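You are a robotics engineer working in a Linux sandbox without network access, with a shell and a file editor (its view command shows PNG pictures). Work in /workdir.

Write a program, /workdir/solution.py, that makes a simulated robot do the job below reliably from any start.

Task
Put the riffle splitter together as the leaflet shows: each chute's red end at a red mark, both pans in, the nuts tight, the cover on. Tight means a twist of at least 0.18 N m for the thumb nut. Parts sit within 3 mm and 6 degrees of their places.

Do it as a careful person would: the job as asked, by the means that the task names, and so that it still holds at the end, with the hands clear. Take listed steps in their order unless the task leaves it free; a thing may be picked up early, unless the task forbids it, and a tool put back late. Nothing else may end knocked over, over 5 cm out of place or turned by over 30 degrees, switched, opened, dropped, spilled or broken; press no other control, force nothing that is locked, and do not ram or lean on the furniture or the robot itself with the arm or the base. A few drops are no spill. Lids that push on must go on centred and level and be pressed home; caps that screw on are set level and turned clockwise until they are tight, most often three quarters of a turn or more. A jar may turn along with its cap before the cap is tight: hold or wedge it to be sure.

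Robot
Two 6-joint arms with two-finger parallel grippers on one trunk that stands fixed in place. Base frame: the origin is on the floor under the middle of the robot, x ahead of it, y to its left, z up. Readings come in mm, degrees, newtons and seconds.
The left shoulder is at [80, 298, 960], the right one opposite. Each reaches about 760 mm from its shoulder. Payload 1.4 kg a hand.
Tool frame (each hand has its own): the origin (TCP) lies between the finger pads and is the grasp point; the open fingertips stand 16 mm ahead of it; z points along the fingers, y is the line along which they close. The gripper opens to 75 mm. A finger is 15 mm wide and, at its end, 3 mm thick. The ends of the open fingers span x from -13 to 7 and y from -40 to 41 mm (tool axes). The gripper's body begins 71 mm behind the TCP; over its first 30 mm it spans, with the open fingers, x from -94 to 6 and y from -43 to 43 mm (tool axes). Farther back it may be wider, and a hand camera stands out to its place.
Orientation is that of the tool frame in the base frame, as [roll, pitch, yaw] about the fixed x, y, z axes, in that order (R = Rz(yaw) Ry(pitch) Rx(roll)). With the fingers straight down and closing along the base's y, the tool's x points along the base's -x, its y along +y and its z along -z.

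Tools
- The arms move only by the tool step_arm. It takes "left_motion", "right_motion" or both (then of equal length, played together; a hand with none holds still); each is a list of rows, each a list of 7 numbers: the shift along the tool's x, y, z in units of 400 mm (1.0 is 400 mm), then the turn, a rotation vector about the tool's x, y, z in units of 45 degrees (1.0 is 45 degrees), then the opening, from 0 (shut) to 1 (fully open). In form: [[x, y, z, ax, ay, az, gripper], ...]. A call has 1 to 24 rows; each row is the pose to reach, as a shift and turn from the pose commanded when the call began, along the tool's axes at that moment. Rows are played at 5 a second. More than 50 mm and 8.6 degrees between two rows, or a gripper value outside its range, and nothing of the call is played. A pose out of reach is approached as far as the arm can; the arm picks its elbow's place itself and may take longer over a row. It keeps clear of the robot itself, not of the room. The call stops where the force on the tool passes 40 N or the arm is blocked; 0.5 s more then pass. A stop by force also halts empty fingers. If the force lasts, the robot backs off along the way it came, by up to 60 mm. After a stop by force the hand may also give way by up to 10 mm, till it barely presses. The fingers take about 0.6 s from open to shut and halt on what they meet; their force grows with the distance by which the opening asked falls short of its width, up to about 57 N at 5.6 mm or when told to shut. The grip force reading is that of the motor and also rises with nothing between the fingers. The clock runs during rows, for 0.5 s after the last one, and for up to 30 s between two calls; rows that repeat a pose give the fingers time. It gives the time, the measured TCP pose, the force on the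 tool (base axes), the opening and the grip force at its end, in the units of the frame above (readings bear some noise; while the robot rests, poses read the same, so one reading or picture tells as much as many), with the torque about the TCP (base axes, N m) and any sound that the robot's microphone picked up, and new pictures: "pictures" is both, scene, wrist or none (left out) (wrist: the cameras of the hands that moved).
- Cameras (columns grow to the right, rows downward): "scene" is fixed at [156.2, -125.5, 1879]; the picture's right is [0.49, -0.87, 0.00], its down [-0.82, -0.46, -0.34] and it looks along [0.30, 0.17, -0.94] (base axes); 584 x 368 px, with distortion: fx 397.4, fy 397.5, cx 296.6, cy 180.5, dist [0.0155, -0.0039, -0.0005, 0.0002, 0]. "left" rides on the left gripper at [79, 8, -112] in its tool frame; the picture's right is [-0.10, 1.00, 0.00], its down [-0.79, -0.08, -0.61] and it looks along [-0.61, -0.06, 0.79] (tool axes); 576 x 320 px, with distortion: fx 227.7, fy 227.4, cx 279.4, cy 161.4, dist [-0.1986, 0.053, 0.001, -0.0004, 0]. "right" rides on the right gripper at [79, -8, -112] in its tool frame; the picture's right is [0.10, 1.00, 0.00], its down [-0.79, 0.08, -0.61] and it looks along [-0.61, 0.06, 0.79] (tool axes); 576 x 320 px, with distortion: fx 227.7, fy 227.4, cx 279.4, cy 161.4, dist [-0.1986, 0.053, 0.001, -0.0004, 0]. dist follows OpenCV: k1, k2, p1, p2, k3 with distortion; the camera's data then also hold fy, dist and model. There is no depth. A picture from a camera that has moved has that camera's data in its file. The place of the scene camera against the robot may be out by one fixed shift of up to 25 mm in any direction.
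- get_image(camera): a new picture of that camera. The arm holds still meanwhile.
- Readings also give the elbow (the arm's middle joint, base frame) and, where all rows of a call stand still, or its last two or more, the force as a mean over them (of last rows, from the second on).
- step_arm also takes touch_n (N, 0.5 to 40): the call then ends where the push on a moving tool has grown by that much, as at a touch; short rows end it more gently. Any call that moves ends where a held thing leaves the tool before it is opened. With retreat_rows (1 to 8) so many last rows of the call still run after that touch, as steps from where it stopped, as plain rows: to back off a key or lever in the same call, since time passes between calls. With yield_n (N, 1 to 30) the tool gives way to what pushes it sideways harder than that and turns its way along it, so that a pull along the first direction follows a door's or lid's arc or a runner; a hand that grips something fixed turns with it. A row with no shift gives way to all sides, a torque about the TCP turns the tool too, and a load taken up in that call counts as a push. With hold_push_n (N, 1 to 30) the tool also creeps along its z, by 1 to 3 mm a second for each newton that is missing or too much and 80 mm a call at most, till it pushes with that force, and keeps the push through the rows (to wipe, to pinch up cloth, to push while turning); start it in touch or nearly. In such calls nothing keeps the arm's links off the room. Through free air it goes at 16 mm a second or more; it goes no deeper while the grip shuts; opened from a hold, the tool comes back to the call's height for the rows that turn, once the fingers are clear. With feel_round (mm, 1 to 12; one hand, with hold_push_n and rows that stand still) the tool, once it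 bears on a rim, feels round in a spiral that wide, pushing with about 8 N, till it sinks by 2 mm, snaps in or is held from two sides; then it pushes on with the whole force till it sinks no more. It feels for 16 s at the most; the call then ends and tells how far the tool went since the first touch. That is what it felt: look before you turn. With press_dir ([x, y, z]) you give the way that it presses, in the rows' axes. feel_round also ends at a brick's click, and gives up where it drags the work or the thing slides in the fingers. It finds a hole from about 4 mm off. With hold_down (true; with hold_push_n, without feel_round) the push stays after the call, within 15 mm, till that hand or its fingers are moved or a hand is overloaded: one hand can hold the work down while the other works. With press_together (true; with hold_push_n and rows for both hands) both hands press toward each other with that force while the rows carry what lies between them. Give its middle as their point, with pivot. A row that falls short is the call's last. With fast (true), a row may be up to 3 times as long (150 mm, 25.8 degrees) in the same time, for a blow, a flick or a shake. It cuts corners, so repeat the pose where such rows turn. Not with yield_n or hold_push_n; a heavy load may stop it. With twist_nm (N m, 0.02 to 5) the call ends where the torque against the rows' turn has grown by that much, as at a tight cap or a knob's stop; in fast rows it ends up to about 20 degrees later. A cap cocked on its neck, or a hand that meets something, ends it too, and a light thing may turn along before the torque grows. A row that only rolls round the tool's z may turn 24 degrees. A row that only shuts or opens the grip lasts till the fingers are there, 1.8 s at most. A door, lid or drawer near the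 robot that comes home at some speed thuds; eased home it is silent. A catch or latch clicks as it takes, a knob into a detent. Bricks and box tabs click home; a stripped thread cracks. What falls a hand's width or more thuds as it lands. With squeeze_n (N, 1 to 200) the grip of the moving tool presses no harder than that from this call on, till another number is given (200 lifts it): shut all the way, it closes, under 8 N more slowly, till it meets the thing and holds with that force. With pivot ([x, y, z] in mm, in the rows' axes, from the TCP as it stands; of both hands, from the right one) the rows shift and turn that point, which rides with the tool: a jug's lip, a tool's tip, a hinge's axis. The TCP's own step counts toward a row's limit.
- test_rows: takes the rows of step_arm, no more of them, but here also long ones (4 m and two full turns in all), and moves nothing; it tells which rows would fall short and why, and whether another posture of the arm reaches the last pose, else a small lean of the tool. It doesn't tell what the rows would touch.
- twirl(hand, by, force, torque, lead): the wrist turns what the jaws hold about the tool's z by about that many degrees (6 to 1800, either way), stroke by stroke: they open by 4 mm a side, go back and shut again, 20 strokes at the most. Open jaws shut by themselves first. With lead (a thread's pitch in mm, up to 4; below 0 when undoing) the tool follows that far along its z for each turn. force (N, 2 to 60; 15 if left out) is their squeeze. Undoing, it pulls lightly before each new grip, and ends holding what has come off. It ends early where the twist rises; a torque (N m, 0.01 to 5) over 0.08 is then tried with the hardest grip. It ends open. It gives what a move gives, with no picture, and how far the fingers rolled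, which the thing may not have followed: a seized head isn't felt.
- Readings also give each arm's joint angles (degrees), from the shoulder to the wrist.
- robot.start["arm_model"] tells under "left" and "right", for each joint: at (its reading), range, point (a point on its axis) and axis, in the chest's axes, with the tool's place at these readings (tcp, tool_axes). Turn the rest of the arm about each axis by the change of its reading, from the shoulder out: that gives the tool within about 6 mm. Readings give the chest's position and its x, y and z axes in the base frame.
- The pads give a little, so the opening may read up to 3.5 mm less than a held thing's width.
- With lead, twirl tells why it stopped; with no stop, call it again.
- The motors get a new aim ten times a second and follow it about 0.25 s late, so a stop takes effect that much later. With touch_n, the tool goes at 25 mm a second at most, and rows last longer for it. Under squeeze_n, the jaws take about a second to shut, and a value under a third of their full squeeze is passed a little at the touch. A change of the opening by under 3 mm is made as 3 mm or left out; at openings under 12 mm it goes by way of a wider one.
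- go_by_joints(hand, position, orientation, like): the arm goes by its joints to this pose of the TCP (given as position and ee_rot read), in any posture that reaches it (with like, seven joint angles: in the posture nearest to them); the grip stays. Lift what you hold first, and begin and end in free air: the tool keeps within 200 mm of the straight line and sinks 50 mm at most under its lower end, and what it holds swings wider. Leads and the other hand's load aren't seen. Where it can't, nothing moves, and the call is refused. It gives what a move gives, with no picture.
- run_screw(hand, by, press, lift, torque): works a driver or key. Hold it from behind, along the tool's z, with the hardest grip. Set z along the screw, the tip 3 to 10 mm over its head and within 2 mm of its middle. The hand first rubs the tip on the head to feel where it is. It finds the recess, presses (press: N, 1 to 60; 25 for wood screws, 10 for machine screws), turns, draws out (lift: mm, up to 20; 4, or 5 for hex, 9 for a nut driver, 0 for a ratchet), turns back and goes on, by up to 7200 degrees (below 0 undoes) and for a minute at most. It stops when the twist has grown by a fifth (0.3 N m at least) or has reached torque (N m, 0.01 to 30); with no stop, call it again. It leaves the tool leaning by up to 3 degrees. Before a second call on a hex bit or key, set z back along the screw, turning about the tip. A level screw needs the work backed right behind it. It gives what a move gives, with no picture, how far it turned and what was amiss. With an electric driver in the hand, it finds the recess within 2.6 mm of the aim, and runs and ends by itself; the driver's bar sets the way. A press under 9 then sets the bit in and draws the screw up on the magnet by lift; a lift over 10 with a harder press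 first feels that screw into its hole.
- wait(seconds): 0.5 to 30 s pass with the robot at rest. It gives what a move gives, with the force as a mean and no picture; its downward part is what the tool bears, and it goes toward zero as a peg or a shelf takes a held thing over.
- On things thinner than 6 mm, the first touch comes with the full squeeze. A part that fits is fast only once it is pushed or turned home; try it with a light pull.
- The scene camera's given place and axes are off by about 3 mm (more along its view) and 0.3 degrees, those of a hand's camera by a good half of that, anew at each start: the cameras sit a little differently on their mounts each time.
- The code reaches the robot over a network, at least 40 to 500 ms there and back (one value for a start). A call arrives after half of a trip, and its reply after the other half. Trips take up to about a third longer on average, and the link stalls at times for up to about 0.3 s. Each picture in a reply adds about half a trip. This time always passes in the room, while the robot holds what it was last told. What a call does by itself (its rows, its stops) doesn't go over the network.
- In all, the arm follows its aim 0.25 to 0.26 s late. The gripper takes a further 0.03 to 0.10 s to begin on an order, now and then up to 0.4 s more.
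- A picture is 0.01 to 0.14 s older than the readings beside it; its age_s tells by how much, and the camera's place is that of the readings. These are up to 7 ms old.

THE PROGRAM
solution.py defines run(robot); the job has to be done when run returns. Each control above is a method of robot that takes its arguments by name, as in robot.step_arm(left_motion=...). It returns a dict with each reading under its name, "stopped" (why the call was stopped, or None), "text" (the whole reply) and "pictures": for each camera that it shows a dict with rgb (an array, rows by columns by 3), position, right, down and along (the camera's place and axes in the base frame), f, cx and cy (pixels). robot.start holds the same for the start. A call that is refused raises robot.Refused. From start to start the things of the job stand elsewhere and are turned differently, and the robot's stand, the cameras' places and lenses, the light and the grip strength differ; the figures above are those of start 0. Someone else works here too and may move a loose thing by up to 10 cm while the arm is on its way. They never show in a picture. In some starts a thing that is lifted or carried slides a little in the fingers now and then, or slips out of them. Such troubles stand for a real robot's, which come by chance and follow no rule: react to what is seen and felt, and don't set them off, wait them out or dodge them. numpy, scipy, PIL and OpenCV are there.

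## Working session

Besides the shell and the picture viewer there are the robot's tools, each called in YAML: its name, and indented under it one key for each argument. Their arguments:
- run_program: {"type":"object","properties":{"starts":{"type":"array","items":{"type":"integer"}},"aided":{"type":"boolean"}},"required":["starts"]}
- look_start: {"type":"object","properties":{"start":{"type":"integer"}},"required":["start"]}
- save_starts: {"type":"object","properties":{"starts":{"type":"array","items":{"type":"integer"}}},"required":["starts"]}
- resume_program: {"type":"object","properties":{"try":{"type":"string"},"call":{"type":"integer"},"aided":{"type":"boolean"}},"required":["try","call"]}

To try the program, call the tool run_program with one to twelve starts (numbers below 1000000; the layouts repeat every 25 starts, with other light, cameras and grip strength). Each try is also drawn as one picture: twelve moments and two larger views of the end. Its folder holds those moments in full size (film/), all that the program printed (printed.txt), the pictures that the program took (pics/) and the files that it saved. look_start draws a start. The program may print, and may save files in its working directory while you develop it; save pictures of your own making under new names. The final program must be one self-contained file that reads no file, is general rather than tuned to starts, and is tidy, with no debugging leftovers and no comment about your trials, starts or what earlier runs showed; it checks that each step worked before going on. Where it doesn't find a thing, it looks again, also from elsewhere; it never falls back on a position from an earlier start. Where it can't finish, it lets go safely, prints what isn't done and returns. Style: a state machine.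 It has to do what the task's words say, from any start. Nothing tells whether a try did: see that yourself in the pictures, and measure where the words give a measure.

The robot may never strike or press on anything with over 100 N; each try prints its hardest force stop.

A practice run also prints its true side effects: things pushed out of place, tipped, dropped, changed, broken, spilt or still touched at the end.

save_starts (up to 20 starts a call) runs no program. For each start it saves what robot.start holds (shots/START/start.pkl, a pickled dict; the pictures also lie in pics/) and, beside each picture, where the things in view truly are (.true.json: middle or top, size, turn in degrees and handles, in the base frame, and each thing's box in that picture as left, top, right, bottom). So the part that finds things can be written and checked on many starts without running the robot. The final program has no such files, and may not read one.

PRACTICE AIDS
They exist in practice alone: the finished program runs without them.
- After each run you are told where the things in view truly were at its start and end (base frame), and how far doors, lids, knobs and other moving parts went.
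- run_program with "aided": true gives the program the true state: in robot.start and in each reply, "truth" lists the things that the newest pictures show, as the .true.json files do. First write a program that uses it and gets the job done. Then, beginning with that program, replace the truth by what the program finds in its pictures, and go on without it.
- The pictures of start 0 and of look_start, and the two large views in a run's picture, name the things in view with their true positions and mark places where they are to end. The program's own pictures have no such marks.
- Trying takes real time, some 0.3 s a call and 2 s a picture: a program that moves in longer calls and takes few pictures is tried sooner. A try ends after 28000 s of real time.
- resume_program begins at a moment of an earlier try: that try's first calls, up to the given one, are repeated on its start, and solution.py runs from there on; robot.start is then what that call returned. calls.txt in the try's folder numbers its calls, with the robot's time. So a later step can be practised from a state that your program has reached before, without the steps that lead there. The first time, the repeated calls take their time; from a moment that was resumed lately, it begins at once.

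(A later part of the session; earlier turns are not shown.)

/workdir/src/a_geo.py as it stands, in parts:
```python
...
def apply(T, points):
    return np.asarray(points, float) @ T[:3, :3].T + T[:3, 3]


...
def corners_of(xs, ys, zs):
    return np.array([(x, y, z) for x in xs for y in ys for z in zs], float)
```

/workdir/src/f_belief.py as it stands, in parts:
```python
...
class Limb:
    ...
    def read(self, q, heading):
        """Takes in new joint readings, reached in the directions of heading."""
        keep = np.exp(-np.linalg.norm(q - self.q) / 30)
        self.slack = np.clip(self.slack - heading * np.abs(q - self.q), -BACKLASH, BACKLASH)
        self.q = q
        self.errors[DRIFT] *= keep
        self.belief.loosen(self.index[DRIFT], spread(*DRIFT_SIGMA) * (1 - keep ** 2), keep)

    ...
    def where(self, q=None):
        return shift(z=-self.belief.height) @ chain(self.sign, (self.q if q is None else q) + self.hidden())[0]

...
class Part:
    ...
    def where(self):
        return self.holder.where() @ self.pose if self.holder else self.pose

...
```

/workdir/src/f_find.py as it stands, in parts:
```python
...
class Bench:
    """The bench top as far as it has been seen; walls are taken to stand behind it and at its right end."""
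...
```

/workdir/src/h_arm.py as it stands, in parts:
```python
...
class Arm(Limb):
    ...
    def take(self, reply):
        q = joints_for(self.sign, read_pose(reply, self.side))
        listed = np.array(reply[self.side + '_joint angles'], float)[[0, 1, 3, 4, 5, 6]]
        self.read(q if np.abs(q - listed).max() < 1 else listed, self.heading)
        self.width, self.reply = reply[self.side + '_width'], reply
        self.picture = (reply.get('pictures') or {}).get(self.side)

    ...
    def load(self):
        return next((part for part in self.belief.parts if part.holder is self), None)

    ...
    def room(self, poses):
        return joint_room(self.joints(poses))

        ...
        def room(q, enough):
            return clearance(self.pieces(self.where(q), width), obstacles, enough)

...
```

```bash
cd /workdir && cat old_hands.py; cat dev.py devlog.py lg.sh solution.py t24.py; ls; ls runs | tail -30
```

```text
# ---------------------------------------------------------------- taking and setting down

SAME = np.eye(4)
SLOP = dict(chute=(.3, 1.5, .3), pan=(2, 1.5, 1), hopper=(3, 1.5, 1), nut=(.5, 3, .5), cover=(1, 2, 1))
WEIGHT = dict(chute=1, pan=3, hopper=4, nut=0.5, cover=3)
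RESTING = spread(.5, .5, .1, .1, .1, .5)


class Hands:
    def __init__(self, robot):
        self.belief = Belief(BENCH_HEIGHT)
        self.left, self.right = self.arms = [Arm(robot, self.belief, side) for side in ('left', 'right')]
        self.frame = None

    def look(self, arm, tag=''):
        view = arm.view()
        found = self.belief.observe(view, arm, self.belief.parts)
        snap(self.belief, view, arm, found, tag)  # DEV
        return view

    def pick(self, arm, part, grip):
        arm.travel(shift(z=36) @ part.where() @ grip.pose, grip.opening, look=True)
        self.belief.loosen(part.index, RESTING * 9)
        self.look(arm, 'pick')
        if part.match < 0.25:
            raise Trouble('the %s is not where it was' % part.kind)
        offset = inv(grip.pose)
        tolerance = np.array([2, 2, 1.2, 2, 2, 2])
        note('pick hover miss', arm.miss(offset, shift(z=36) @ part.where()))  # DEV
        arm.settle(offset, shift(z=28) @ part.where(), [6, 5, 18, 5, 5, 5])
        arm.steer(offset, part.where(), tolerance)
        arm.settle(offset, part.where(), [3, 3, 2, 3, 3, 3], 3)
        note('pick miss', arm.miss(offset, part.where()))  # DEV
        before = inv(part.where()) @ arm.where()
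        arm.fingers(0)
        note('width', arm.width, arm.reply[arm.side + '_gripper_force'])  # DEV
        if abs(arm.width + 1.2 - grip.width) > 3:
            raise Trouble('the fingers missed the %s' % part.kind)
        off = gap(SAME, inv(grip.pose) @ before) * [1, 0, 1, 0, 1, 0]
        held = grip.pose @ nudge(SAME, off)
        part.put(arm, arm.where() @ inv(held), about(held, spread(1.2, .15, 1.2, *SLOP[part.kind])))
        arm.friction.doubt(WEIGHT[part.kind])
        arm.glide(shift(z=36) @ arm.where(), 8, look=True)
        self.look(arm, 'lifted')
        note('held', gap(SAME, grip.pose @ part.pose), part.match)  # DEV

    def release(self, arm, part, opening, seat, doubt):
        arm.fingers(opening)
        part.put(self.frame, self.frame.where() @ seat, doubt)
        arm.friction.doubt(WEIGHT[part.kind])
        arm.glide(shift(z=35) @ arm.where(), 8, look=True)
        self.look(arm, 'placed')
        note('PLACED', gap(seat, part.pose), part.match)  # DEV

    def insert(self, arm, part, seat):
        edge = inv(seat) @ shift(-26, seat[1, 3], 62)
        goal = lambda x, y, z, pitch: self.frame.where() @ shift(x - 26, seat[1, 3] + y, z) @ ry(-pitch)
        tolerance = np.array([1.3, .4, 1.8, 1, 2, .7])
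        arm.travel(goal(3, 0, 128, 10) @ inv(part.pose @ edge), look=True)
        self.look(arm, 'hover')
        note('held', gap(SAME, self.grip.pose @ part.pose), part.match)  # DEV
        arm.settle(part.pose @ edge, goal(3, 0, 119, 10), [6, 3, 16, 3, 4, 3])
        for y in (0, 0, .7, -.7, 1.3, -1.3):
            arm.steer(part.pose @ edge, goal(3, y, 98, 10), tolerance)
            note('  P1', arm.miss(part.pose @ edge, goal(3, y, 98, 10)))  # DEV
            arm.settle(part.pose @ edge, goal(3, y, 97, 10), [2.2, .6, 3.5, 1.5, 3, 1], 3)
            note('  P1', arm.miss(part.pose @ edge, goal(3, y, 97, 10)))  # DEV
            arm.steer(part.pose @ edge, goal(3, y, 82, 10), tolerance, free=False)
            m = arm.miss(part.pose @ edge, goal(3, y, 82, 10))
            note('  P2', m)  # DEV
            if m[2] > -7.5:
                arm.steer(part.pose @ edge, goal(-3, y, 82, 8), tolerance, free=False)
                note('  P3', arm.miss(part.pose @ edge, goal(-3, y, 82, 8)))  # DEV
                arm.steer(part.pose @ edge, goal(-2, y, 76, 0), tolerance, free=False)
                note('  P4', arm.miss(part.pose @ edge, goal(-2, y, 76, 0)))  # DEV
                if arm.miss(part.pose @ inv(seat) @ shift(26, seat[1, 3], 62), goal(52, 0, 76, 0))[2] > -11:
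                    break
            arm.glide(goal(3, 0, 102, 10) @ inv(part.pose @ edge), look=True)
            self.look(arm, 'again')
        self.release(arm, part, self.grip.width + 9, seat, spread(1, 1, 3, 2, 2, 1))

    def hopper_on(self, arm, other, part, seat):
        hole = lambda k: part.pose @ inv(seat) @ shift(0, 128.3 * k, 113.3)
        goal = lambda z, roll, x=0, y=0: self.frame.where() @ shift(x, y - 128.3, z) @ rx(roll)
        tolerance = np.array([.45, .45, 1.5, .6, 1.5, .6])
        arm.travel(goal(150, 3.5) @ inv(hole(-1)), look=True)
        self.look(arm, 'hover')
        note('held', gap(SAME, self.grip.pose @ part.pose), part.match)  # DEV
        other.travel(other.viewpoint(apply(self.frame.where(), (0, 128, 131)), -40, 24, 70), look=True)
        self.look(other, 'other')
        note('held', gap(SAME, self.grip.pose @ part.pose), part.match)  # DEV
        for x, y in ((0, 0), (0, 0), (1, 0), (-1, 0), (0, 1), (0, -1)):
            arm.steer(hole(-1), goal(138, 3.5, x, y), tolerance, look=True)
            self.look(arm, 'near')
            arm.settle(hole(-1), goal(135, 3.5, x, y), [.7, .7, 2.5, 1, 2, 1.5])
            note('  P1', arm.miss(hole(-1), goal(135, 3.5, x, y)))  # DEV
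            arm.steer(hole(-1), goal(122, 3.5, x, y), tolerance, free=False, look=True)
            self.look(arm, 'in')
            m = arm.miss(hole(-1), goal(122, 3.5))
            note('  P2', m)  # DEV
            if m[2] > -6:
                break
        far = lambda z, x=0: self.frame.where() @ shift(x, 128.3, z) @ rx((z - 122) / 4.48)
        tolerance = np.array([.4, 1.5, 1.5, .6, 1.5, .25])
        for x in (0, 0, 1, -1, 2, -2):
            arm.steer(hole(1), far(136, x), tolerance, free=False)
            for _ in range(4):
                self.look(other, 'other')
                m = arm.miss(hole(1), far(135, x))
                note('  Q1', m, 'held', gap(SAME, self.grip.pose @ part.pose))  # DEV
                if abs(m[0]) < .7 and abs(m[2]) < 3:
                    break
                arm.steer(hole(1), far(135, x), tolerance, free=False)
            arm.steer(hole(1), far(119, x), tolerance, free=False)
            self.look(other, 'other in')
            m = arm.miss(hole(1), far(119))
            note('  Q2', m)  # DEV
            if m[2] > -8:
                break
        arm.steer(part.pose, self.frame.where() @ shift(z=-2) @ seat, [1, 1, 1, .5, 1, .5], free=False)
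        note('  Q3', arm.miss(part.pose, self.frame.where() @ seat))  # DEV
        self.release(arm, part, 18, seat, spread(1, 1, 3, 1, 2, .5))
        self.look(other, 'other placed')
        note('PLACED', gap(seat, part.pose), part.match)  # DEV

    def nut_on(self, arm, part, seat):
        goal = lambda z: self.frame.where() @ shift(z=z - seat[2, 3]) @ seat
        tolerance = np.array([.45, .45, 1.5, 1.5, 1.5, 4])
        arm.travel(goal(160) @ inv(part.pose), look=True)
        self.look(arm, 'hover')
        note('held', gap(SAME, self.grip.pose @ part.pose), part.match)  # DEV
        arm.steer(part.pose, goal(139), tolerance, look=True)
        self.look(arm, 'near')
        arm.settle(part.pose, goal(135), [.7, .7, 2.5, 2, 2, 6])
        note('  P1', arm.miss(part.pose, goal(135)))  # DEV
        for _ in range(3):
            arm.steer(part.pose, goal(120), tolerance, free=False, look=True)
            self.look(arm, 'in')
            note('  P2', arm.miss(part.pose, goal(120)))  # DEV
            if arm.miss(part.pose, goal(120))[2] > -5:
                break
        self.release(arm, part, 40, shift(z=123 - seat[2, 3]) @ seat, spread(.5, .5, 3, 1, 1, .1))

    def strokes(self, arm, part):
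        obstacles, best = arm.obstacles(part), []
        for lean in (10, 18, 25, 32, 40, 47):
            run = []
            for yaw in range(130, -131, -10):
                pose = self.frame.where() @ shift(0, part.pose[1, 3], 116.8) @ round_hold(5, yaw, lean)
                free = (arm.reaches(pose, 5) and arm.reaches(shift(z=25) @ pose, 3)
                        and clearance(hand_pieces(arm.sign, pose, 38), obstacles, 4) > 3)
                run = run + [(yaw, lean)] if free else []
                best = max(best, run, key=len)
        note('strokes', best[0], best[-1])  # DEV
        return best

    def tighten(self, arm, part, squeeze, count):
        run = self.strokes(arm, part)
        stud = lambda z: self.frame.where() @ shift(0, np.sign(part.pose[1, 3]) * 128.3, z)
        tool = lambda z, i: stud(z) @ round_hold(5, *run[i])
        arm.travel(tool(part.pose[2, 3] + 22, 0), 38, look=True)
        self.look(arm, 'above')
        for stroke in range(count):
            z = part.pose[2, 3]
            arm.settle(inv(round_hold(5, *run[0])), stud(z), [2, 2, 1.5, 3, 3, 6], 3)
            arm.fingers(0, squeeze_n=squeeze)
            width = arm.width
            arm.follow([arm.joints(tool(z - 1.5, i)) for i in range(1, len(run))], free=False)
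            m = arm.miss(inv(round_hold(5, *run[-1])), stud(z - 1.5))
            note('  s', stroke, 'z', z, m.round(1), 'M', arm.reply[arm.side + '_moment'], arm.reply[arm.side + '_contact_force'], width, arm.width, arm.reply[arm.side + '_gripper_force'], 'lag', (arm.command - arm.q).round(1))  # DEV
            arm.fingers(38)
            arm.follow([arm.joints(tool(z, i)) for i in range(len(run) - 2, -1, -1)], look=True)
            self.belief.loosen(part.index, spread(.1, .1, .7, .1, .1, 0))
            self.look(arm, 'open')
        arm.glide(shift(z=25) @ arm.where())

    def cover_on(self, arm, part, seat):
        goal = lambda rise: self.frame.where() @ shift(z=rise) @ seat
        tolerance = np.array([.5, .5, 1.5, .5, .8, .4])
        arm.travel(goal(35) @ inv(part.pose), look=True)
        self.look(arm, 'hover')
        note('held', gap(SAME, self.grip.pose @ part.pose), part.match)  # DEV
        arm.steer(part.pose, goal(17), tolerance, look=True)
        self.look(arm, 'near')
        arm.settle(part.pose, goal(12), [.8, .8, 2.5, 1, 1.5, .5])
        note('  P1', arm.miss(part.pose, goal(12)))  # DEV
        arm.steer(part.pose, goal(-5), tolerance, free=False, look=True)
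        self.look(arm, 'in')
        note('  P2', arm.miss(part.pose, goal(0)))  # DEV
        self.release(arm, part, 40, seat, spread(2, 2, 3, 1, 2, 1))

    def pan_in(self, arm, part, seat, along):
        k = np.sign(seat[0, 3])
        goal = lambda x, z, roll=0: self.frame.where() @ shift(k * x, along, z) @ shift(*seat[:3, 3]) @ rx(roll) @ shift(*-seat[:3, 3]) @ seat
        tolerance = np.array([.7, .7, 1.5, .7, 1.5, .6])
        arm.travel(goal(11, 38) @ inv(part.pose), look=True)
        self.look(arm, 'hover')
        note('held', gap(SAME, self.grip.pose @ part.pose), part.match)  # DEV
        arm.steer(part.pose, goal(4, 17), tolerance, look=True)
        self.look(arm, 'near')
        arm.settle(part.pose, goal(1, 12), [1.3, 1.3, 2.5, 1.2, 2, 1])
        note('  P1', arm.miss(part.pose, goal(1, 12)))  # DEV
        rest = goal(0, 6.4, 4.2) if along else goal(0, 0)
        arm.steer(part.pose, shift(z=-2) @ rest, tolerance, free=False)
        note('  P2', arm.miss(part.pose, rest))  # DEV
        self.release(arm, part, 18, inv(self.frame.where()) @ rest, spread(2, 2, 1, 1, 1, 1.5))

    def pan_home(self, arm, part, seat):
        best, obstacles = [], arm.obstacles(part)
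        for yaw, lean, roll in product(range(-20, 31, 10), (0, 6, 12, 18, 24), (-40, -50, -60)):
            tool = hold((0, 0, 0), yaw, lean, roll)
            tips = apply(tool, corners_of((-8, 6.5), (-3, 3), (16,)))
            tip = shift(*-tips[tips[:, 1] < tips[:, 1].min() + 1].mean(0)) @ tool
            poses = [self.frame.where() @ shift(62, 86 + y, 32) @ tip for y in (-2, 30, 75)]
            if all(arm.reaches(pose, 5) for pose in poses):
                best.append((min(clearance(hand_pieces(1, pose, 0), obstacles, 12) for pose in poses) - abs(yaw) / 20, yaw, lean, roll, tip))
        note('push', max(best, key=lambda b: b[0])[:4])  # DEV
        tip = inv(max(best, key=lambda b: b[0])[4])
        goal = lambda x, y, z=32: self.frame.where() @ shift(x, y + 86.3, z)
        tolerance = np.array([.6, .8, 1.5, 3, 3, 3])
        arm.travel(goal(62, part.pose[1, 3] + 25, 40) @ inv(tip), 0, look=True)
        self.look(arm, 'before push')
        arm.settle(tip, goal(62, part.pose[1, 3] + 5), [1.2, 3, 3, 4, 4, 4])
        for y in (35, 12, 0, 0):
            arm.glide(goal(62, y) @ inv(tip), 3, free=False, look=True)
            at = (inv(self.frame.where()) @ arm.where() @ tip)[:3, 3]
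            y = at[1] - 86.3
            roll = np.degrees(8.1 / (174.3 - y)) if y > 3 else 0
            part.put(self.frame, self.frame.where() @ shift(part.pose[0, 3], y, 7.4 + roll * 1.5) @ rx(roll) @ rz(yaw_of(part.pose)), spread(2, 2, 1, .7, .7, 1.5))
            self.look(arm, 'pushed')
            note('  pushed', at, gap(seat, part.pose), part.match)  # DEV
        arm.glide(goal(62, 40, 55) @ inv(tip), look=True)
        self.look(arm, 'after push')
        note('PLACED', gap(seat, part.pose), part.match)  # DEV


import os; os.environ["OPENBLAS_NUM_THREADS"]="1"
import glob, pickle, sys, time, json, os
for _f in sorted(glob.glob('/workdir/src/*.py')): exec(compile(open(_f).read(), _f, 'exec'))
np.set_printoptions(precision=2, suppress=True, linewidth=200)
def cam_of(pic):
    T=np.eye(4); T[:3,:3]=Rotation.from_matrix(np.array([pic['right'],pic['down'],pic['along']]).T).as_matrix(); T[:3,3]=pic['position']; return T
def tool_of(rep,side):
    T=np.eye(4); T[:3,:3]=Rotation.from_euler('xyz',rep[side+'_ee_rot'],degrees=True).as_matrix(); T[:3,3]=rep[side+'_position']; return T
SIGN=dict(left=1,right=-1)
def qof(r,side): return joints_for(SIGN[side],tool_of(r,side))
def new_belief(r0):
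    B=Belief(740.)
    for side in SIGN:
        Limb(B,SIGN[side],inv(tool_of(r0,side))@cam_of(r0['pictures'][side]))
    return B
def draw(B,view,limb,found=None,sc=2,parts=None):
    im=cv2.resize((255*(view.rgb/255)**.75).clip(0,255).astype(np.uint8),None,fx=sc,fy=sc,interpolation=cv2.INTER_CUBIC)
    cam=limb.camera()[0]
    def dot(p,c,r=1.0): cv2.circle(im,tuple(np.round(((p+.5)*sc-.5)*16).astype(int)),int(16*r),c,-1,cv2.LINE_AA,4)
    if found is None:
        for part in parts or B.parts:
            pts,n,k=part.edges(view,cam)
            for p in view.project(apply(inv(cam)@part.where(),pts)): dot(p,(0,255,0))
    for part,pts,n,goals,w,sig in found or []:
        px=view.project(apply(inv(cam)@part.where(),pts)); m=np.sum((goals-px)*n,1)
        for p,g,ww,mm in zip(px,goals,w,m):
            dot(p,(0,255,0) if ww>0 and abs(mm)<1 else (255,255,0) if ww>0 else (255,0,255))
    return im
KIND={'splitter frame':'frame','chute':'chute','catch pan':'pan','hopper':'hopper','dust cover':'cover','thumb nut':'nut'}
def truth_parts(start):
    out={}
    for f in glob.glob(f'/workdir/shots/{start%25}/pics/*.true.json'):
        for t in json.load(open(f))['things']:
            if t['name'] in KIND: out[(KIND[t['name']],*t['centre'][:2])]=t['yaw']
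    return [(k,flat(x,y,0,(yaw+90 if k=='chute' else wrap(yaw+90,180)))) for (k,x,y),yaw in out.items()]
def ortho(v,T,pose,xs,ys,z,res):
    X,Y=np.meshgrid(np.arange(xs[1],xs[0],-res),np.arange(ys[1],ys[0],-res),indexing='ij')
    P=apply(inv(T)@pose,np.c_[X.ravel(),Y.ravel(),np.full(X.size,z)]); px=v.project(P).reshape(*X.shape,2)
    im=cv2.remap(v.rgb.astype(np.float32),px.astype(np.float32),None,cv2.INTER_CUBIC)
    return (255*(im.clip(0,255)/255)**.75).astype(np.uint8)
def grid(im,xs,ys,res,step=10):
    im=im.copy()
    for x in range(int(np.ceil(xs[0]/step))*step,int(xs[1])+1,step):
        r=int(round((xs[1]-x)/res)); cv2.line(im,(0,r),(12,r),(0,255,0),1); cv2.putText(im,str(x),(14,r+4),0,.4,(0,255,0),1)
        for y in range(int(np.ceil(ys[0]/step))*step,int(ys[1])+1,step): cv2.circle(im,(int(round((ys[1]-y)/res)),r),1,(0,255,0),-1)
    for y in range(int(np.ceil(ys[0]/step))*step,int(ys[1])+1,step):
        c=int(round((ys[1]-y)/res)); cv2.putText(im,str(y),(c-12,im.shape[0]-4),0,.4,(0,255,0),1)
    return im
ROOM=pickle.load(open('/workdir/tmp/room.pkl','rb'))
def room_of(st):
    r=ROOM[st%25]; F=[T for k,T in truth_parts(st) if k=='frame'][0]
    w=Shape(2000); w.box((r['back'],r['back']+100),(-900,900),(0,900),NOTHING,False); w.box((0,900),(r['right']-100,r['right']),(0,900),NOTHING,False)
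    return w, flat(r['leaf'] or r['back']-140,F[1,3],0,0)
def load_pic(f):
    from PIL import Image
    p=json.load(open(f[:-4]+'.json')); p['rgb']=np.array(Image.open(f).convert('RGB')); p.setdefault('f',p.get('fx')); return p
PAL=np.array([(0,0,0),(40,80,255),(190,190,190),(0,255,0),(130,80,30),(255,0,0)],np.uint8)
def mount_of(st,side):
    r0=pickle.load(open(f'/workdir/shots/{st%25}/start.pkl','rb')); return inv(tool_of(r0,side))@cam_of(r0['pictures'][side])
# dev-only: a robot wrapper that logs, and overlays of every observation
class Logged:
    def __init__(self, robot):
        self.r=robot; self.start=robot.start; self.Refused=robot.Refused; self.n=0; self.t=0; self.clock=robot.start['clock']; self.last=robot.start
        self.tape=open('tape.pkl','wb'); pickle.dump(dict(robot.start),self.tape)
    def __getattr__(self, name):
        f=getattr(self.r,name)
        def call(**k):
            t=time.time(); rep=f(**k); self.t+=time.time()-t; self.n+=1; self.clock=rep.get('clock',self.clock); self.last=rep
            pickle.dump({a:(b if a!='pictures' or not b else {c:{**p,'rgb':None} for c,p in b.items()}) for a,b in rep.items() if a!='truth'},self.tape); self.tape.flush()
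            if rep.get('stopped'): note('STOPPED',rep['stopped'][:90])
            for key in rep:
                if key not in self.start and key not in ('stopped','text','pictures') and 'mean' not in key and 'allow a turn' not in key and key!='taken': note('KEY',key,str(rep[key])[:90])
            return rep
        return call
LOG=open(os.environ.get('DEVLOG','log.txt'),'w'); ROB=[None]; SHOT=[0]; T0=time.time(); OBS=os.environ.get('DEVOBS','obs')
def note(*a):
    print(f'[{ROB[0].n} {ROB[0].clock:.0f}s {time.time()-T0:.0f}r]' if ROB[0] else '',*[np.round(x,2) if isinstance(x,(np.ndarray,float)) else x for x in a],file=LOG,flush=True)
def snap(B,view,limb,found,tag=''):
    os.makedirs(OBS,exist_ok=True); SHOT[0]+=1
    im=draw(B,view,limb,found)[::-1,::-1,::-1].copy(); cv2.putText(im,f'{SHOT[0]} {tag}',(5,25),0,.8,(0,255,255),2)
    cv2.imwrite(f'{OBS}/{SHOT[0]:03d}.jpg',im,[1,85])
    note('pic',SHOT[0],tag,' '.join(f'{p.kind[:2]}:{p.shown}/{p.match:.2f}' for p,*_ in found))
def which_start():
    return int(os.getcwd().split('start')[-1].split('_')[0])
def dump_state(E,name='state.pkl'):
    pickle.dump(dict(parts=[(p.kind,p.where()) for p in E.belief.parts],bench=(E.bench.pose,E.bench.half),errors=[a.errors for a in E.arms],height=E.belief.height,leaflet=E.belief.walls[1][1],label=E.label_votes),open(name,'wb'))
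#!/bin/bash
# lg.sh RUN START [grep pattern] [width]
echo "## $2"; grep -v " pic " /workdir/runs/$1_start$2/log.txt | grep -E "${3:-.}" | sed -E 's/^\[([0-9]+) [0-9]+s [0-9]+r\]/\1/; s/ +/ /g; s/\[ /[/g; s/ \]/]/g' | cut -c1-${4:-150}
exec(open('/workdir/dev.py').read()); exec(open('/workdir/devlog.py').read())
def run(robot):
    robot=ROB[0]=Logged(robot); E=Eyes(robot)
    try:
        E.survey(); note('MISSING',E.missing())
        E.wary(True)
        for arm in E.arms: E.sweep(arm,SIDE_VIEWS[3:5],2)
    except Trouble as e: note('TROUBLE',e)
    note('END',E.missing()); dump_state(E)
exec(open('/workdir/replay.py').read())
def world(st):
    R=type('R',(),{})(); R.start=pickle.load(open(f'/workdir/shots/{st%25}/start.pkl','rb'))
    E=Eyes(R); B=E.belief; f=sorted(glob.glob(f'/workdir/runs/0*_start{st}/state.pkl'))
    if f:
        S=pickle.load(open(f[-1],'rb')); parts=S['parts']; E.bench.pose,E.bench.half=S['bench']; leaf=S['leaflet']; B.height=S['height']
        for a,e in zip(E.arms,S['errors']): a.errors=e; a.errors[DRIFT]=0
    else:
        parts=sorted(truth_parts(st),key=lambda p:p[0]!='frame'); r=ROOM[st]; leaf=room_of(st)[1]
        E.bench.pose,E.bench.half=flat(r['back']-241,r['right']+530,0,0),np.array([241.,530])
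    for k,T in parts: B.add(k,T,RESTING)
    E.frame=B.parts[0]; B.walls=[E.bench.walls(),(SHAPES['leaflet'],leaf)]
    for a in E.arms: a.q=a.joints(hold((250,420*a.sign,250),0,0)); a.width=20
    return E
def gname(m):
    T=m.grip.pose; z=T[:3,2]; return 'lean%d'%round(np.degrees(np.arcsin(T[2,0])*-1)) 
def play(st,routes=True):
    E=world(st); out=[]; t0=time.time()
    def go(arm,pose,w):
        if not routes: arm.q=arm.joints(pose); return
        try: arm.route(arm.joints(pose),w)
        except Trouble: out.append('NOROUTE')
        arm.q=arm.joints(pose)
    for step in [s for s in leaflet_steps(True) if s[0].kind in os.environ.get("K","pan chute hopper nut cover")]:
        seats=list(step); n=0
        while seats and any(p.seat is None for p in E.parts(seats[0].kind)):
            n+=1; P=Planner(E.arms,E.frame,E.bench,Counter()); m=P.choose(seats)
            if m is None or n>2*len(step)+2: out.append('FAIL-'+seats[0].name.replace(' ','')); [setattr(p,'seat',1) for p in [q for q in E.parts(seats[0].kind) if q.seat is None][:len(seats)]]; break
            out.append('%s%s%s:%.1f'%(m.part.kind[0] if m.part.kind!='cover' else 'k',m.arm.side[0].upper(),'' if m.seat else '>',m.cost)+('p' if m.along else ''))
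            for a in E.arms:
                if a is not m.arm: a.q=a.joints(hold((250,420*a.sign,250),0,0))
            a=m.arm; go(a,shift(z=HOVER)@m.part.where()@m.grip.pose,m.grip.opening)
            m.part.put(a,a.where()@inv(m.grip.pose),RESTING); a.width=m.grip.width
            if m.seat:
                go(a,E.frame.where()@way_in(m.part.kind,m.goal,grip_end(m.goal,m.grip),m.along)[0]@m.grip.pose,0)
                m.part.put(E.frame,E.frame.where()@m.goal,RESTING); m.part.seat=m.seat; seats=[s for s in seats if s is not m.seat]
            else:
                go(a,shift(z=HOVER)@m.goal@m.grip.pose,0); m.part.put(None,m.goal,RESTING)
            a.q=a.joints(shift(z=HOVER)@m.part.where()@m.grip.pose) if a.room(shift(z=HOVER)@m.part.where()@m.grip.pose)>0 else a.q
    print(st,'%.0fs'%(time.time()-t0),' '.join(out),flush=True)
if __name__=='__main__':
    for st in sys.argv[1:]: play(int(st),False)
__pycache__
ba0.py
bundle.py
cmp.py
dev.py
devinit.py
devlog.py
explib.py
f1.py
f2.py
f3.py
f4.py
k0.py
k1.py
k2.py
lg.sh
obs.py
old_hands.py
pics
replay.py
runs
shots
show.py
solution.py
src
start0
t1.py
t10.py
t11.py
t12.py
t13.py
t14.py
t15.py
t16.py
t17.py
t18.py
t19.py
t2.py
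t20.py
t21.py
t22.py
t23.py
t24.py
t25.py
t26.py
t27.py
t3.py
t4.py
t5.py
t6.py
t7.py
t8.py
t9.py
tmp
vis0.py
zoom.py
014_start0
014_start22
015_start0
015_start22
015_start4
015_start7
016_start0
016_start1
016_start10
016_start2
016_start22
016_start3
016_start4
016_start5
016_start6
016_start7
016_start8
016_start9
017_start11
017_start12
017_start14
017_start15
017_start16
017_start17
017_start18
017_start19
017_start20
017_start21
017_start23
017_start24
```

View /workdir/start0/pics/000_scene.png

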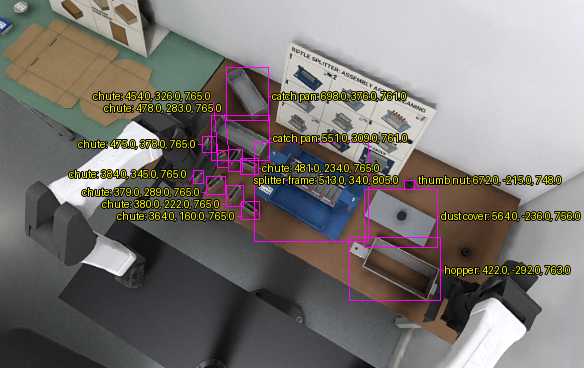

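```bash
cd /workdir && cat replay.py cmp.py obs.py | head -80; ls runs/017_start14 runs/017_start14/pics | head -60; python - <<'E'
import pickle
print(pickle.load(open('/workdir/tmp/room.pkl','rb')))
E
cat shots/14/pics/*scene.true.json | head -c 1500
```

```text
# offline: walks through a run's tape; yields (call number, reply with pictures loaded)
exec(open('/workdir/dev.py').read())
from PIL import Image
def note(*a): print(*[np.round(x,2) if isinstance(x,(np.ndarray,float)) else x for x in a])
def snap(*a): pass
def tape(run):
    d=glob.glob(f'/workdir/runs/{run}')[0]; f=open(d+'/tape.pkl','rb'); out=[]
    files=sorted(glob.glob(d+'/pics/*.png'),key=lambda p:int(os.path.basename(p).split('_')[0]))
    by=defaultdict(list)
    for p in files: by[os.path.basename(p)[:-4].split('_')[1]].append(p)
    while True:
        try: out.append(pickle.load(f))
        except EOFError: break
    for rep in out:
        for c,p in (rep.get('pictures') or {}).items():
            path=by[c].pop(0) if by[c] else None
            p['path']=path
    return out
def loaded(rep):
    for c,p in (rep.get('pictures') or {}).items():
        if p.get('rgb') is None: p['rgb']=np.array(Image.open(p['path']).convert('RGB'))
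    return rep
class Fake:
    def __init__(s,T): s.start=loaded(T[0]); s.Refused=RuntimeError
def head(arm,rep):
    q=joints_for(arm.sign,read_pose(rep,arm.side)); d=q-arm.q
    arm.heading=np.where(np.abs(d)>.1,np.sign(d),arm.heading); arm.take(loaded(rep))
exec(open('/workdir/dev.py').read())
for d in sorted(glob.glob(f'/workdir/runs/{sys.argv[1]}_start*'),key=lambda d:int(d.split('start')[-1])):
    st=int(d.split('start')[-1])
    try: S=pickle.load(open(d+'/state.pkl','rb'))
    except Exception: print(st,'no state'); continue
    tp=truth_parts(st); F=[T for k,T in tp if k=='frame'][0]; Fb=S['parts'][0][1]; C=F@inv(Fb)
    err=[]; extra=[]; used=set()
    for k,T in S['parts'][1:]:
        T=C@T; c=[(np.linalg.norm(T[:2,3]-U[:2,3]),i) for i,(kk,U) in enumerate(tp) if kk==k]; e,i=min(c)
        if e<20: err.append(e); used.add(i)
        else: extra.append((k,*T[:2,3].round().astype(int).tolist()))
    lost=[(k,*U[:2,3].astype(int).tolist()) for i,(k,U) in enumerate(tp) if i not in used and k!='frame']
    L=C@S['leaflet']; b=C@S['bench'][0]; log=open(d+'/log.txt').read()
    print(st,'err %.1f/%.1f'%(np.mean(err),max(err)),'lost',lost,'extra',extra,'leaf',L[:2,3].round(),round(yaw_of(L)),ROOM[st%25]['leaf'],'back %d/%d right %d/%d front %d'%(b[0,3]+S['bench'][1][0],ROOM[st%25]['back'],b[1,3]-S['bench'][1][1],ROOM[st%25]['right'],b[0,3]-S['bench'][1][0]),round(yaw_of(b),1),'lab',S['label'],'gone',log.count('GONE'),log.split('MISSING')[-1].split('\n')[0],'TROUBLE'*('TROUBLE' in log))
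import sys,cv2,glob,numpy as np
d=glob.glob(f'/workdir/runs/{sys.argv[1]}*')[0]; idx=list(eval(sys.argv[2])); cols=int(sys.argv[3]) if len(sys.argv)>3 else 2; sc=float(sys.argv[4]) if len(sys.argv)>4 else .65
o=[cv2.imread(f'{d}/obs/{i:03d}.jpg') for i in idx]; o=[i for i in o if i is not None]
if len(sys.argv)>5: x0,x1,y0,y1=eval(sys.argv[5]); o=[i[y0:y1,x0:x1] for i in o]
o=[cv2.resize(i,None,fx=sc,fy=sc,interpolation=cv2.INTER_AREA if sc<1 else cv2.INTER_CUBIC) for i in o]
while len(o)%cols: o.append(np.zeros_like(o[0]))
cv2.imwrite('/workdir/tmp/a.png',np.vstack([np.hstack(o[i:i+cols]) for i in range(0,len(o),cols)]))
runs/017_start14:
calls.txt
film
film.png
log.txt
obs
pics
printed.txt
solution.py
state.pkl
tape.pkl

runs/017_start14/pics:
000_left.json
000_left.png
000_right.json
000_right.png
000_scene.json
000_scene.png
001_scene.json
001_scene.png
003_left.json
003_left.png
005_left.json
005_left.png
006_left.json
006_left.png
010_right.json
010_right.png
011_right.json
011_right.png
013_right.json
013_right.png
014_right.json
014_right.png
016_right.json
016_right.png
017_right.json
017_right.png
020_left.json
020_left.png
022_left.json
022_left.png
023_left.json
023_left.png
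025_left.json
025_left.png
026_left.json
026_left.png
030_right.json
030_right.png
031_right.json
031_right.png
{0: {'front': np.float64(318.0), 'back': np.float64(794.0), 'right': np.float64(-532.0), 'leaf': np.float64(662.0)}, 1: {'front': np.float64(316.0), 'back': np.float64(798.0), 'right': np.float64(-640.0), 'leaf': np.float64(658.0)}, 2: {'front': np.float64(316.0), 'back': np.float64(790.0), 'right': np.float64(-628.0), 'leaf': np.float64(644.0)}, 3: {'front': np.float64(308.0), 'back': np.float64(790.0), 'right': np.float64(-626.0), 'leaf': np.float64(648.0)}, 4: {'front': np.float64(352.0), 'back': np.float64(824.0), 'right': np.float64(-566.0), 'leaf': np.float64(686.0)}, 5: {'front': np.float64(306.0), 'back': np.float64(804.0), 'right': np.float64(-524.0), 'leaf': np.float64(664.0)}, 6: {'front': np.float64(324.0), 'back': np.float64(802.0), 'right': np.float64(-638.0), 'leaf': 0}, 7: {'front': np.float64(310.0), 'back': np.float64(786.0), 'right': np.float64(-634.0), 'leaf': np.float64(648.0)}, 8: {'front': np.float64(320.0), 'back': np.float64(804.0), 'right': np.float64(-558.0), 'leaf': np.float64(650.0)}, 9: {'front': np.float64(312.0), 'back': np.float64(796.0), 'right': np.float64(-614.0), 'leaf': np.float64(636.0)}, 10: {'front': np.float64(312.0), 'back': np.float64(796.0), 'right': np.float64(-632.0), 'leaf': np.float64(652.0)}, 11: {'front': np.float64(324.0), 'back': np.float64(806.0), 'right': np.float64(-632.0), 'leaf': np.float64(652.0)}, 12: {'front': np.float64(308.0), 'back': np.float64(786.0), 'right': np.float64(-632.0), 'leaf': np.float64(652.0)}, 13: {'front': np.float64(330.0), 'back': np.float64(808.0), 'right': np.float64(-578.0), 'leaf': np.float64(674.0)}, 14: {'front': np.float64(298.0), 'back': np.float64(780.0), 'right': np.float64(-530.0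), 'leaf': np.float64(626.0)}, 15: {'front': np.float64(310.0), 'back': np.float64(792.0), 'right': np.float64(-618.0), 'leaf': np.float64(656.0)}, 16: {'front': np.float64(304.0), 'back': np.float64(778.0), 'right': np.float64(-516.0), 'leaf': np.float64(642.0)}, 17: {'front': np.float64(320.0), 'back': np.float64(796.0), 'right': np.float64(-624.0), 'leaf': np.float64(644.0)}, 18: {'front': np.float64(272.0), 'back': np.float64(748.0), 'right': np.float64(-582.0), 'leaf': np.float64(612.0)}, 19: {'front': np.float64(320.0), 'back': np.float64(804.0), 'right': np.float64(-526.0), 'leaf': np.float64(664.0)}, 20: {'front': np.float64(300.0), 'back': np.float64(772.0), 'right': np.float64(-580.0), 'leaf': 0}, 21: {'front': np.float64(326.0), 'back': np.float64(804.0), 'right': np.float64(-518.0), 'leaf': np.float64(668.0)}, 22: {'front': np.float64(304.0), 'back': np.float64(786.0), 'right': np.float64(-534.0), 'leaf': np.float64(650.0)}, 23: {'front': np.float64(294.0), 'back': np.float64(772.0), 'right': np.float64(-610.0), 'leaf': np.float64(630.0)}, 24: {'front': np.float64(362.0), 'back': np.float64(840.0), 'right': np.float64(-566.0), 'leaf': np.float64(678.0)}}
{"time_s": 0.0, "things": [{"name": "splitter frame", "centre": [505.0, 12.0, 805.0], "size": [284.0, 200.0, 131.0], "yaw": -94.0, "tilt": 0, "foot_top_z": [740.0, 871.0], "box": [242, 147, 365, 244]}, {"name": "chute", "centre": [393.0, 193.0, 765.0], "size": [14.0, 52.0, 50.0], "yaw": -110.0, "tilt": 0, "foot_top_z": [740.0, 790.0], "box": [216, 197, 236, 220]}, {"name": "chute", "centre": [399.0, 238.0, 765.0], "size": [14.0, 52.0, 50.0], "yaw": 90.0, "tilt": 0, "foot_top_z": [740.0, 790.0], "box": [204, 189, 219, 214]}, {"name": "chute", "centre": [390.0, 291.0, 765.0], "size": [14.0, 52.0, 50.0], "yaw":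 71.0, "tilt": 0, "foot_top_z": [740.0, 790.0], "box": [182, 186, 203, 210]}, {"name": "chute", "centre": [405.0, 390.0, 765.0], "size": [14.0, 52.0, 50.0], "yaw": 81.0, "tilt": 0, "foot_top_z": [740.0, 790.0], "box": [152, 170, 172, 194]}, {"name": "chute", "centre": [438.0, 439.0, 765.0], "size": [14.0, 52.0, 50.0], "yaw": -104.0, "tilt": 0, "foot_top_z": [740.0, 790.0], "box": [141, 154, 162, 179]}, {"name": "chute", "centre": [489.0, 226.0, 765.0], "size": [14.0, 52.0, 50.0], "yaw": -167.0, "tilt": 0, "foot_top_z": [740.0, 790.0], "box": [218, 167, 240, 181]}, {"name": "chute", "centre": [580.0, 206.0, 765.0], "size": [14.0, 52.0, 50.0], "yaw": 75.0, "tilt": 0, "foot_top_z": [740.0, 790.0], "box": [240, 137, 256, 160]}, {"name": "chute", "centre": [492.0, 334.0, 765.0], "size": [14.0, 52.0, 50.0], "yaw": -83.0, "tilt": 0, "foot_top_z": [740.0, 790.0], "box": [187, 149,
```

```bash
cd /workdir && cat t22.py; echo ------; cat t23.py; python cmp.py 017 | cut -c1-170; python cmp.py 016 | cut -c1-170
```

```text
exec(open('/workdir/replay.py').read())
def survey(run,verbose=False,pics=()):
    global note,snap
    T=tape(run); pos=[2]; shots=[]
    F=Fake(T); G=iter([r for r in T[1:] if "clock" not in r]); F.get_image=lambda camera: loaded(next(G))
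    def travel(self,pose,opening=None,look=False):
        while self.side not in (T[pos[0]].get('pictures') or {}): pos[0]+=1
        head(self,T[pos[0]]); pos[0]+=1
    Arm.travel=travel; Arm.park=lambda s:None; Arm.viewpoint=lambda *a:None
    note=(lambda *a: print(len(shots),*[np.round(x,2) if isinstance(x,(np.ndarray,float)) else x for x in a])) if verbose else (lambda *a:None)
    def snap(B,view,limb,found,tag=''): shots.append((view,limb))
    E=Eyes(F); rev=E.review; ims=[]
    def review(arm,view,*a):
        rev(arm,view,*a)
        if len(shots) in pics: ims.append(draw(E.belief,view,arm)[::-1,::-1,::-1])
    E.review=review
    E.survey()
    for arm in E.arms: E.sweep(arm,SIDE_VIEWS[3:5],2)
    if ims:
        ims=[cv2.resize(i,None,fx=.7,fy=.7,interpolation=cv2.INTER_AREA) for i in ims]; ims+=[ims[0]*0]*(len(ims)%2)
        cv2.imwrite('/workdir/tmp/a.png',np.vstack([np.hstack(ims[i:i+2]) for i in range(0,len(ims),2)]))
    return E
if __name__=='__main__': survey(sys.argv[1],True,eval(sys.argv[2]) if len(sys.argv)>2 else ())
------
exec(open('/workdir/t22.py').read().split("if __name__")[0])
exec('def dump_state'+open('/workdir/devlog.py').read().split('def dump_state')[1])
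for d in sys.argv[1:]:
    E=survey(os.path.basename(d)); dump_state(E,d+'/state.pkl')
11 err 3.0/4.1 lost [] extra [('nut', 631, -426)] leaf [648. -67.] -2 652.0 back 797/806 right -634/-632 front 312 0.5 lab -54.0 gone 0  [] 
12 err 3.6/5.4 lost [] extra [('nut', 643, -430)] leaf [661. -83.] 0 652.0 back 799/786 right -631/-632 front 313 -0.2 lab 54.0 gone 0  [] 
14 err 2.9/4.4 lost [] extra [('nut', 728, -315)] leaf [646.  76.] -2 626.0 back 792/780 right -530/-530 front 315 0.9 lab 54.0 gone 0  [] 
15 err 1.8/2.9 lost [] extra [('nut', 746, -375)] leaf [658. -71.] 0 656.0 back 803/792 right -632/-618 front 314 -0.2 lab 54.0 gone 0  [] 
16 err 2.6/7.4 lost [] extra [('nut', 542, -406)] leaf [659.  30.] 0 642.0 back 799/778 right -530/-516 front 316 -0.2 lab 54.0 gone 0  [] 
17 err 2.2/3.6 lost [] extra [('nut', 529, -314)] leaf [644. -73.] 0 644.0 back 802/796 right -629/-624 front 316 -0.2 lab -54.0 gone 0  [] 
18 err 2.1/5.7 lost [('chute', 325, 283)] extra [('nut', 589, -424)] leaf [609. -21.] 0 612.0 back 747/748 right -579/-582 front 269 0.0 lab 54.0 gone 0  ['chute'] 
19 err 2.4/3.7 lost [] extra [('nut', 651, -300)] leaf [658.  31.] 0 664.0 back 800/804 right -529/-526 front 314 0.2 lab 54.0 gone 0  [] 
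20 err 3.0/4.3 lost [] extra [('nut', 627, -359)] leaf [639. -82.] 8 0 back 801/772 right -631/-580 front 310 0.1 lab -54.0 gone 0  [] 
21 err 1.9/4.0 lost [] extra [('nut', 677, -226)] leaf [657.  23.] 1 668.0 back 798/804 right -535/-518 front 317 0.6 lab 54.0 gone 0  [] 
23 err 1.6/3.2 lost [] extra [('nut', 728, -312)] leaf [653. -46.] -4 630.0 back 800/772 right -634/-610 front 317 0.1 lab 54.0 gone 0  ['chute'] 
24 err 2.1/3.7 lost [] extra [('nut', 671, -476)] leaf [689. -26.] 3 678.0 back 846/840 right -580/-566 front 363 -0.0 lab 54.0 gone 0  [] 
0 err 4.1/8.9 lost [] extra [('nut', 563, -439)] leaf [667.  35.] 0 662.0 back 809/794 right -529/-532 front 316 0.3 lab 54.0 gone 1  ['chute'] 
1 err 2.9/5.2 lost [('chute', 371, 282)] extra [('nut', 709, -409)] leaf [652.  -6.] 1 658.0 back 793/798 right -629/-640 front 316 0.6 lab -54.0 gone 1  ['chute'] 
2 err 3.0/4.7 lost [] extra [('nut', 708, -425)] leaf [653. -73.] -4 644.0 back 798/790 right -631/-628 front 311 -0.7 lab 54.0 gone 1  ['chute'] 
3 err 2.2/4.1 lost [] extra [('nut', 632, -337)] leaf [657. -69.] 0 648.0 back 796/790 right -629/-626 front 316 0.0 lab 54.0 gone 0  [] 
4 err 3.3/5.6 lost [] extra [('nut', 732, -294)] leaf [709. -15.] 0 686.0 back 857/824 right -580/-566 front 366 0.5 lab 54.0 gone 0  [] 
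5 err 3.3/4.9 lost [] extra [('nut', 711, -292)] leaf [656.  28.] 0 664.0 back 800/804 right -531/-524 front 317 0.2 lab 54.0 gone 0  [] 
6 err 3.2/4.8 lost [] extra [('nut', 667, -464)] leaf [658. -69.] 0 0 back 795/802 right -630/-638 front 313 -0.0 lab -54.0 gone 0  [] 
7 err 2.3/3.3 lost [] extra [('nut', 630, -340)] leaf [660. -68.] 0 648.0 back 798/786 right -631/-634 front 315 -0.4 lab 54.0 gone 1  ['chute'] 
8 err 2.1/3.5 lost [] extra [('nut', 697, -336)] leaf [652. -38.] -3 650.0 back 797/804 right -582/-558 front 313 -0.5 lab 54.0 gone 0  [] 
9 err 3.3/4.9 lost [] extra [('nut', 725, -412)] leaf [638. -54.] 0 636.0 back 798/796 right -629/-614 front 311 0.3 lab 54.0 gone 0  ['chute'] 
10 err 1.8/2.8 lost [] extra [('nut', 645, -347)] leaf [654. -81.] 0 652.0 back 798/796 right -630/-632 front 312 -0.4 lab 54.0 gone 1  [] 
22 err 2.9/4.3 lost [] extra [('nut', 699, -228)] leaf [662.  42.] 0 650.0 back 798/786 right -531/-534 front 317 0.3 lab -54.0 gone 0  [] 
```

```bash
cd /workdir && python - <<'E'
import cv2,numpy as np,glob
o=[]
for st in (14,20,23,9):
    f=glob.glob(f'shots/{st}/pics/*scene.png')[0]
    im=cv2.imread(f); o.append(cv2.resize(im[0:300,150:560],None,fx=1.5,fy=1.5,interpolation=cv2.INTER_CUBIC))
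cv2.imwrite('tmp/a.png',np.vstack([np.hstack(o[:2]),np.hstack(o[2:])]))
E
```

```text
(no output)
```

View /workdir/tmp/a.png

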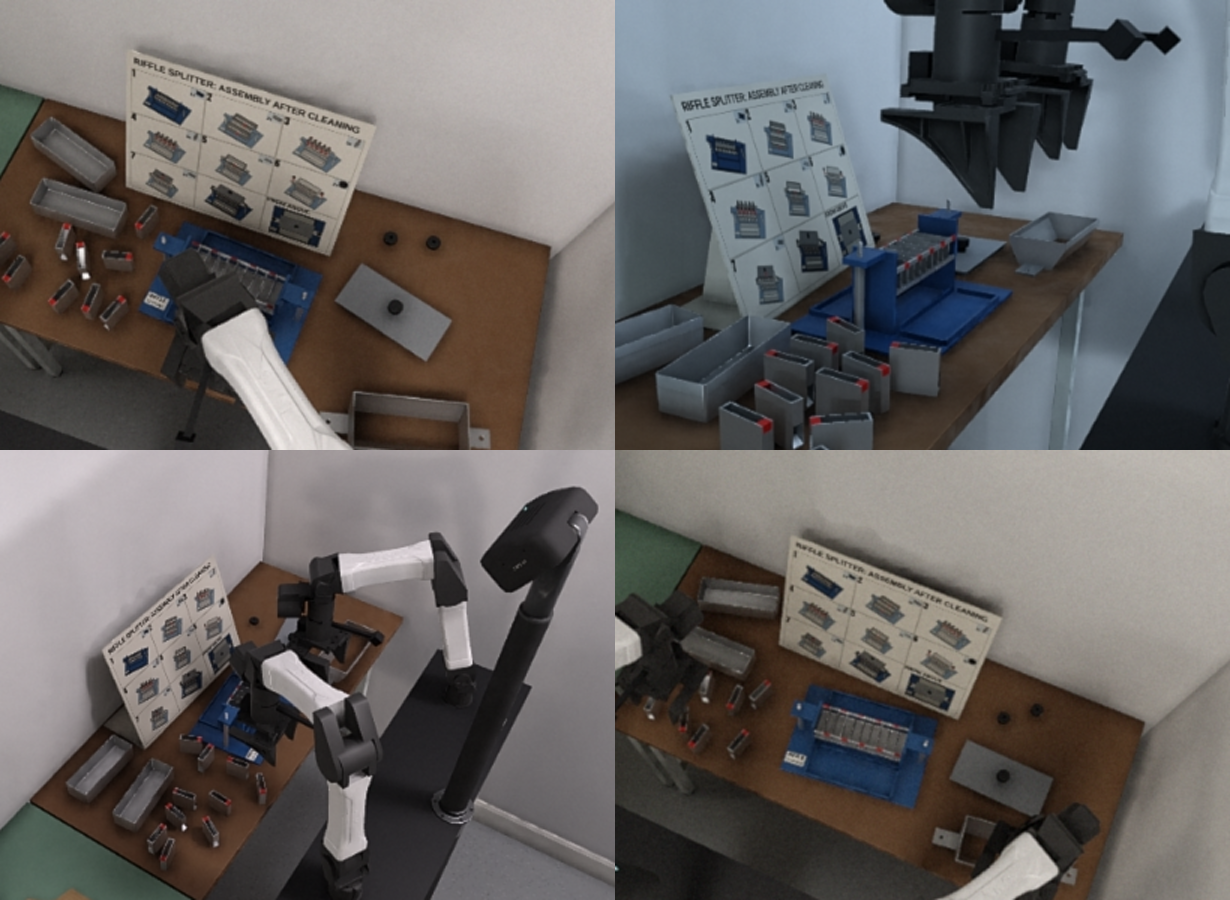

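```bash
cd /workdir && sed -i 's/label=E.label_votes)/label=E.label_votes,seen=E.bench.seen.astype(np.uint8),bare=E.bench.bare.astype(np.uint8))/' devlog.py && time (ls -d runs/016_start* runs/017_start* | xargs -P2 -n1 python t23.py) 2>&1 | tail -5; python - <<'E'
import json,glob
for t in json.load(open(glob.glob('/workdir/shots/14/pics/*scene.true.json')[0]))['things']:
    if t['name']!='chute': print(t['name'],t['size'])
E
```

```text
  File "<string>", line 26, in head
  File "/workdir/src/h_arm.py", line 18, in read_pose
    T = shift(*reply[side + '_position'])
               ~~~~~^^^^^^^^^^^^^^^^^^^^
KeyError: 'left_position'
splitter frame [284.0, 200.0, 131.0]
catch pan [174.0, 60.0, 42.0]
catch pan [174.0, 60.0, 42.0]
hopper [284.0, 92.0, 46.0]
dust cover [190.0, 94.0, 33.0]
thumb nut [26.0, 26.0, 16.0]
real	4m2.594s
user	7m11.293s
sys	0m17.314s
```

```bash
cd /workdir && cat > t28.py <<'E'
exec(open('/workdir/dev.py').read())
def leaflet(self, frame):
    bare = ((self.bare > 0) * 2.0 - 1) * (self.seen > 0)
    ys = np.linspace(-200, 200, 41)
    points = np.vstack([corners_of((-3, -9), ys, (0,)), corners_of((3, 9), ys, (0,)), corners_of((3,9), (-216, -222,-228, 216, 222,228), (0,))])
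    signs = np.repeat([1, -1, 1], [82, 82, 12])
    x,y=self.half
    grid=corners_of(np.arange(x-200,x-80,2),np.arange(-y+460,-y+660,4),(0,))
    cells = ((apply(self.pose,grid[:, None] + points)[..., :2] - CORNER) / CELL).round().astype(int)
    scores = bare.take(cells @ (CELLS[1], 1), mode='clip') @ signs
    g=grid[scores.argmax()]
    return g[0]-x,g[1]+y,scores.max()
ims=[]
for d in sorted(glob.glob('runs/01[67]_start*'),key=lambda d:int(d.split('start')[-1])):
    S=pickle.load(open(d+'/state.pkl','rb'))
    if 'seen' not in S: continue
    b=Bench(); b.seen,b.bare=S['seen'],S['bare']; b.pose,b.half=S['bench']
    st=int(d.split('start')[-1]); print(st,np.round(leaflet(b,None)),b.half.round(),end=' | ')
    if st in (1,9,14,20,23,8):
        im=(np.where(b.seen>0,60+195*b.bare/np.maximum(b.seen,1),0)).astype(np.uint8)[230:370,80:720][::-1,::-1]; ims.append(cv2.resize(im,None,fx=1.5,fy=1.5,interpolation=0))
cv2.imwrite('tmp/a.png',np.vstack(ims))
E
python t28.py
```

```text
0 [-142.  572.  168.] [247. 537.] | 1 [-142.  624.  146.] [239. 529.] | 2 [-150.  460.  104.] [243. 531.] | 3 [-140.  564.  176.] [240. 530.] | 4 [-148.  556.  160.] [246. 532.] | 5 [-144.  556.  156.] [242. 533.] | 6 [-140.  564.  174.] [241. 531.] | 7 [-140.  568.  176.] [241. 534.] | 8 [-144.  528.  106.] [242. 532.] | 9 [-160.  576.  172.] [243. 531.] | 10 [-146.  552.  174.] [243. 531.] | 11 [-148.  548.  118.] [242. 532.] | 12 [-140.  544.  174.] [242. 534.] | 14 [-146.  608.  122.] [239. 530.] | 15 [-146.  556.  176.] [245. 532.] | 16 [-140.  556.  160.] [241. 530.] | 17 [-158.  556.  164.] [243. 529.] | 18 [-142.  564.  164.] [239. 530.] | 19 [-146.  556.  158.] [244. 531.] | 21 [-142.  560.  154.] [240. 531.] | 22 [-136.  572.  166.] [240. 532.] | 23 [-148.  500.   96.] [241. 530.] |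 24 [-160.  580.  106.] [242. 530.] | 
```

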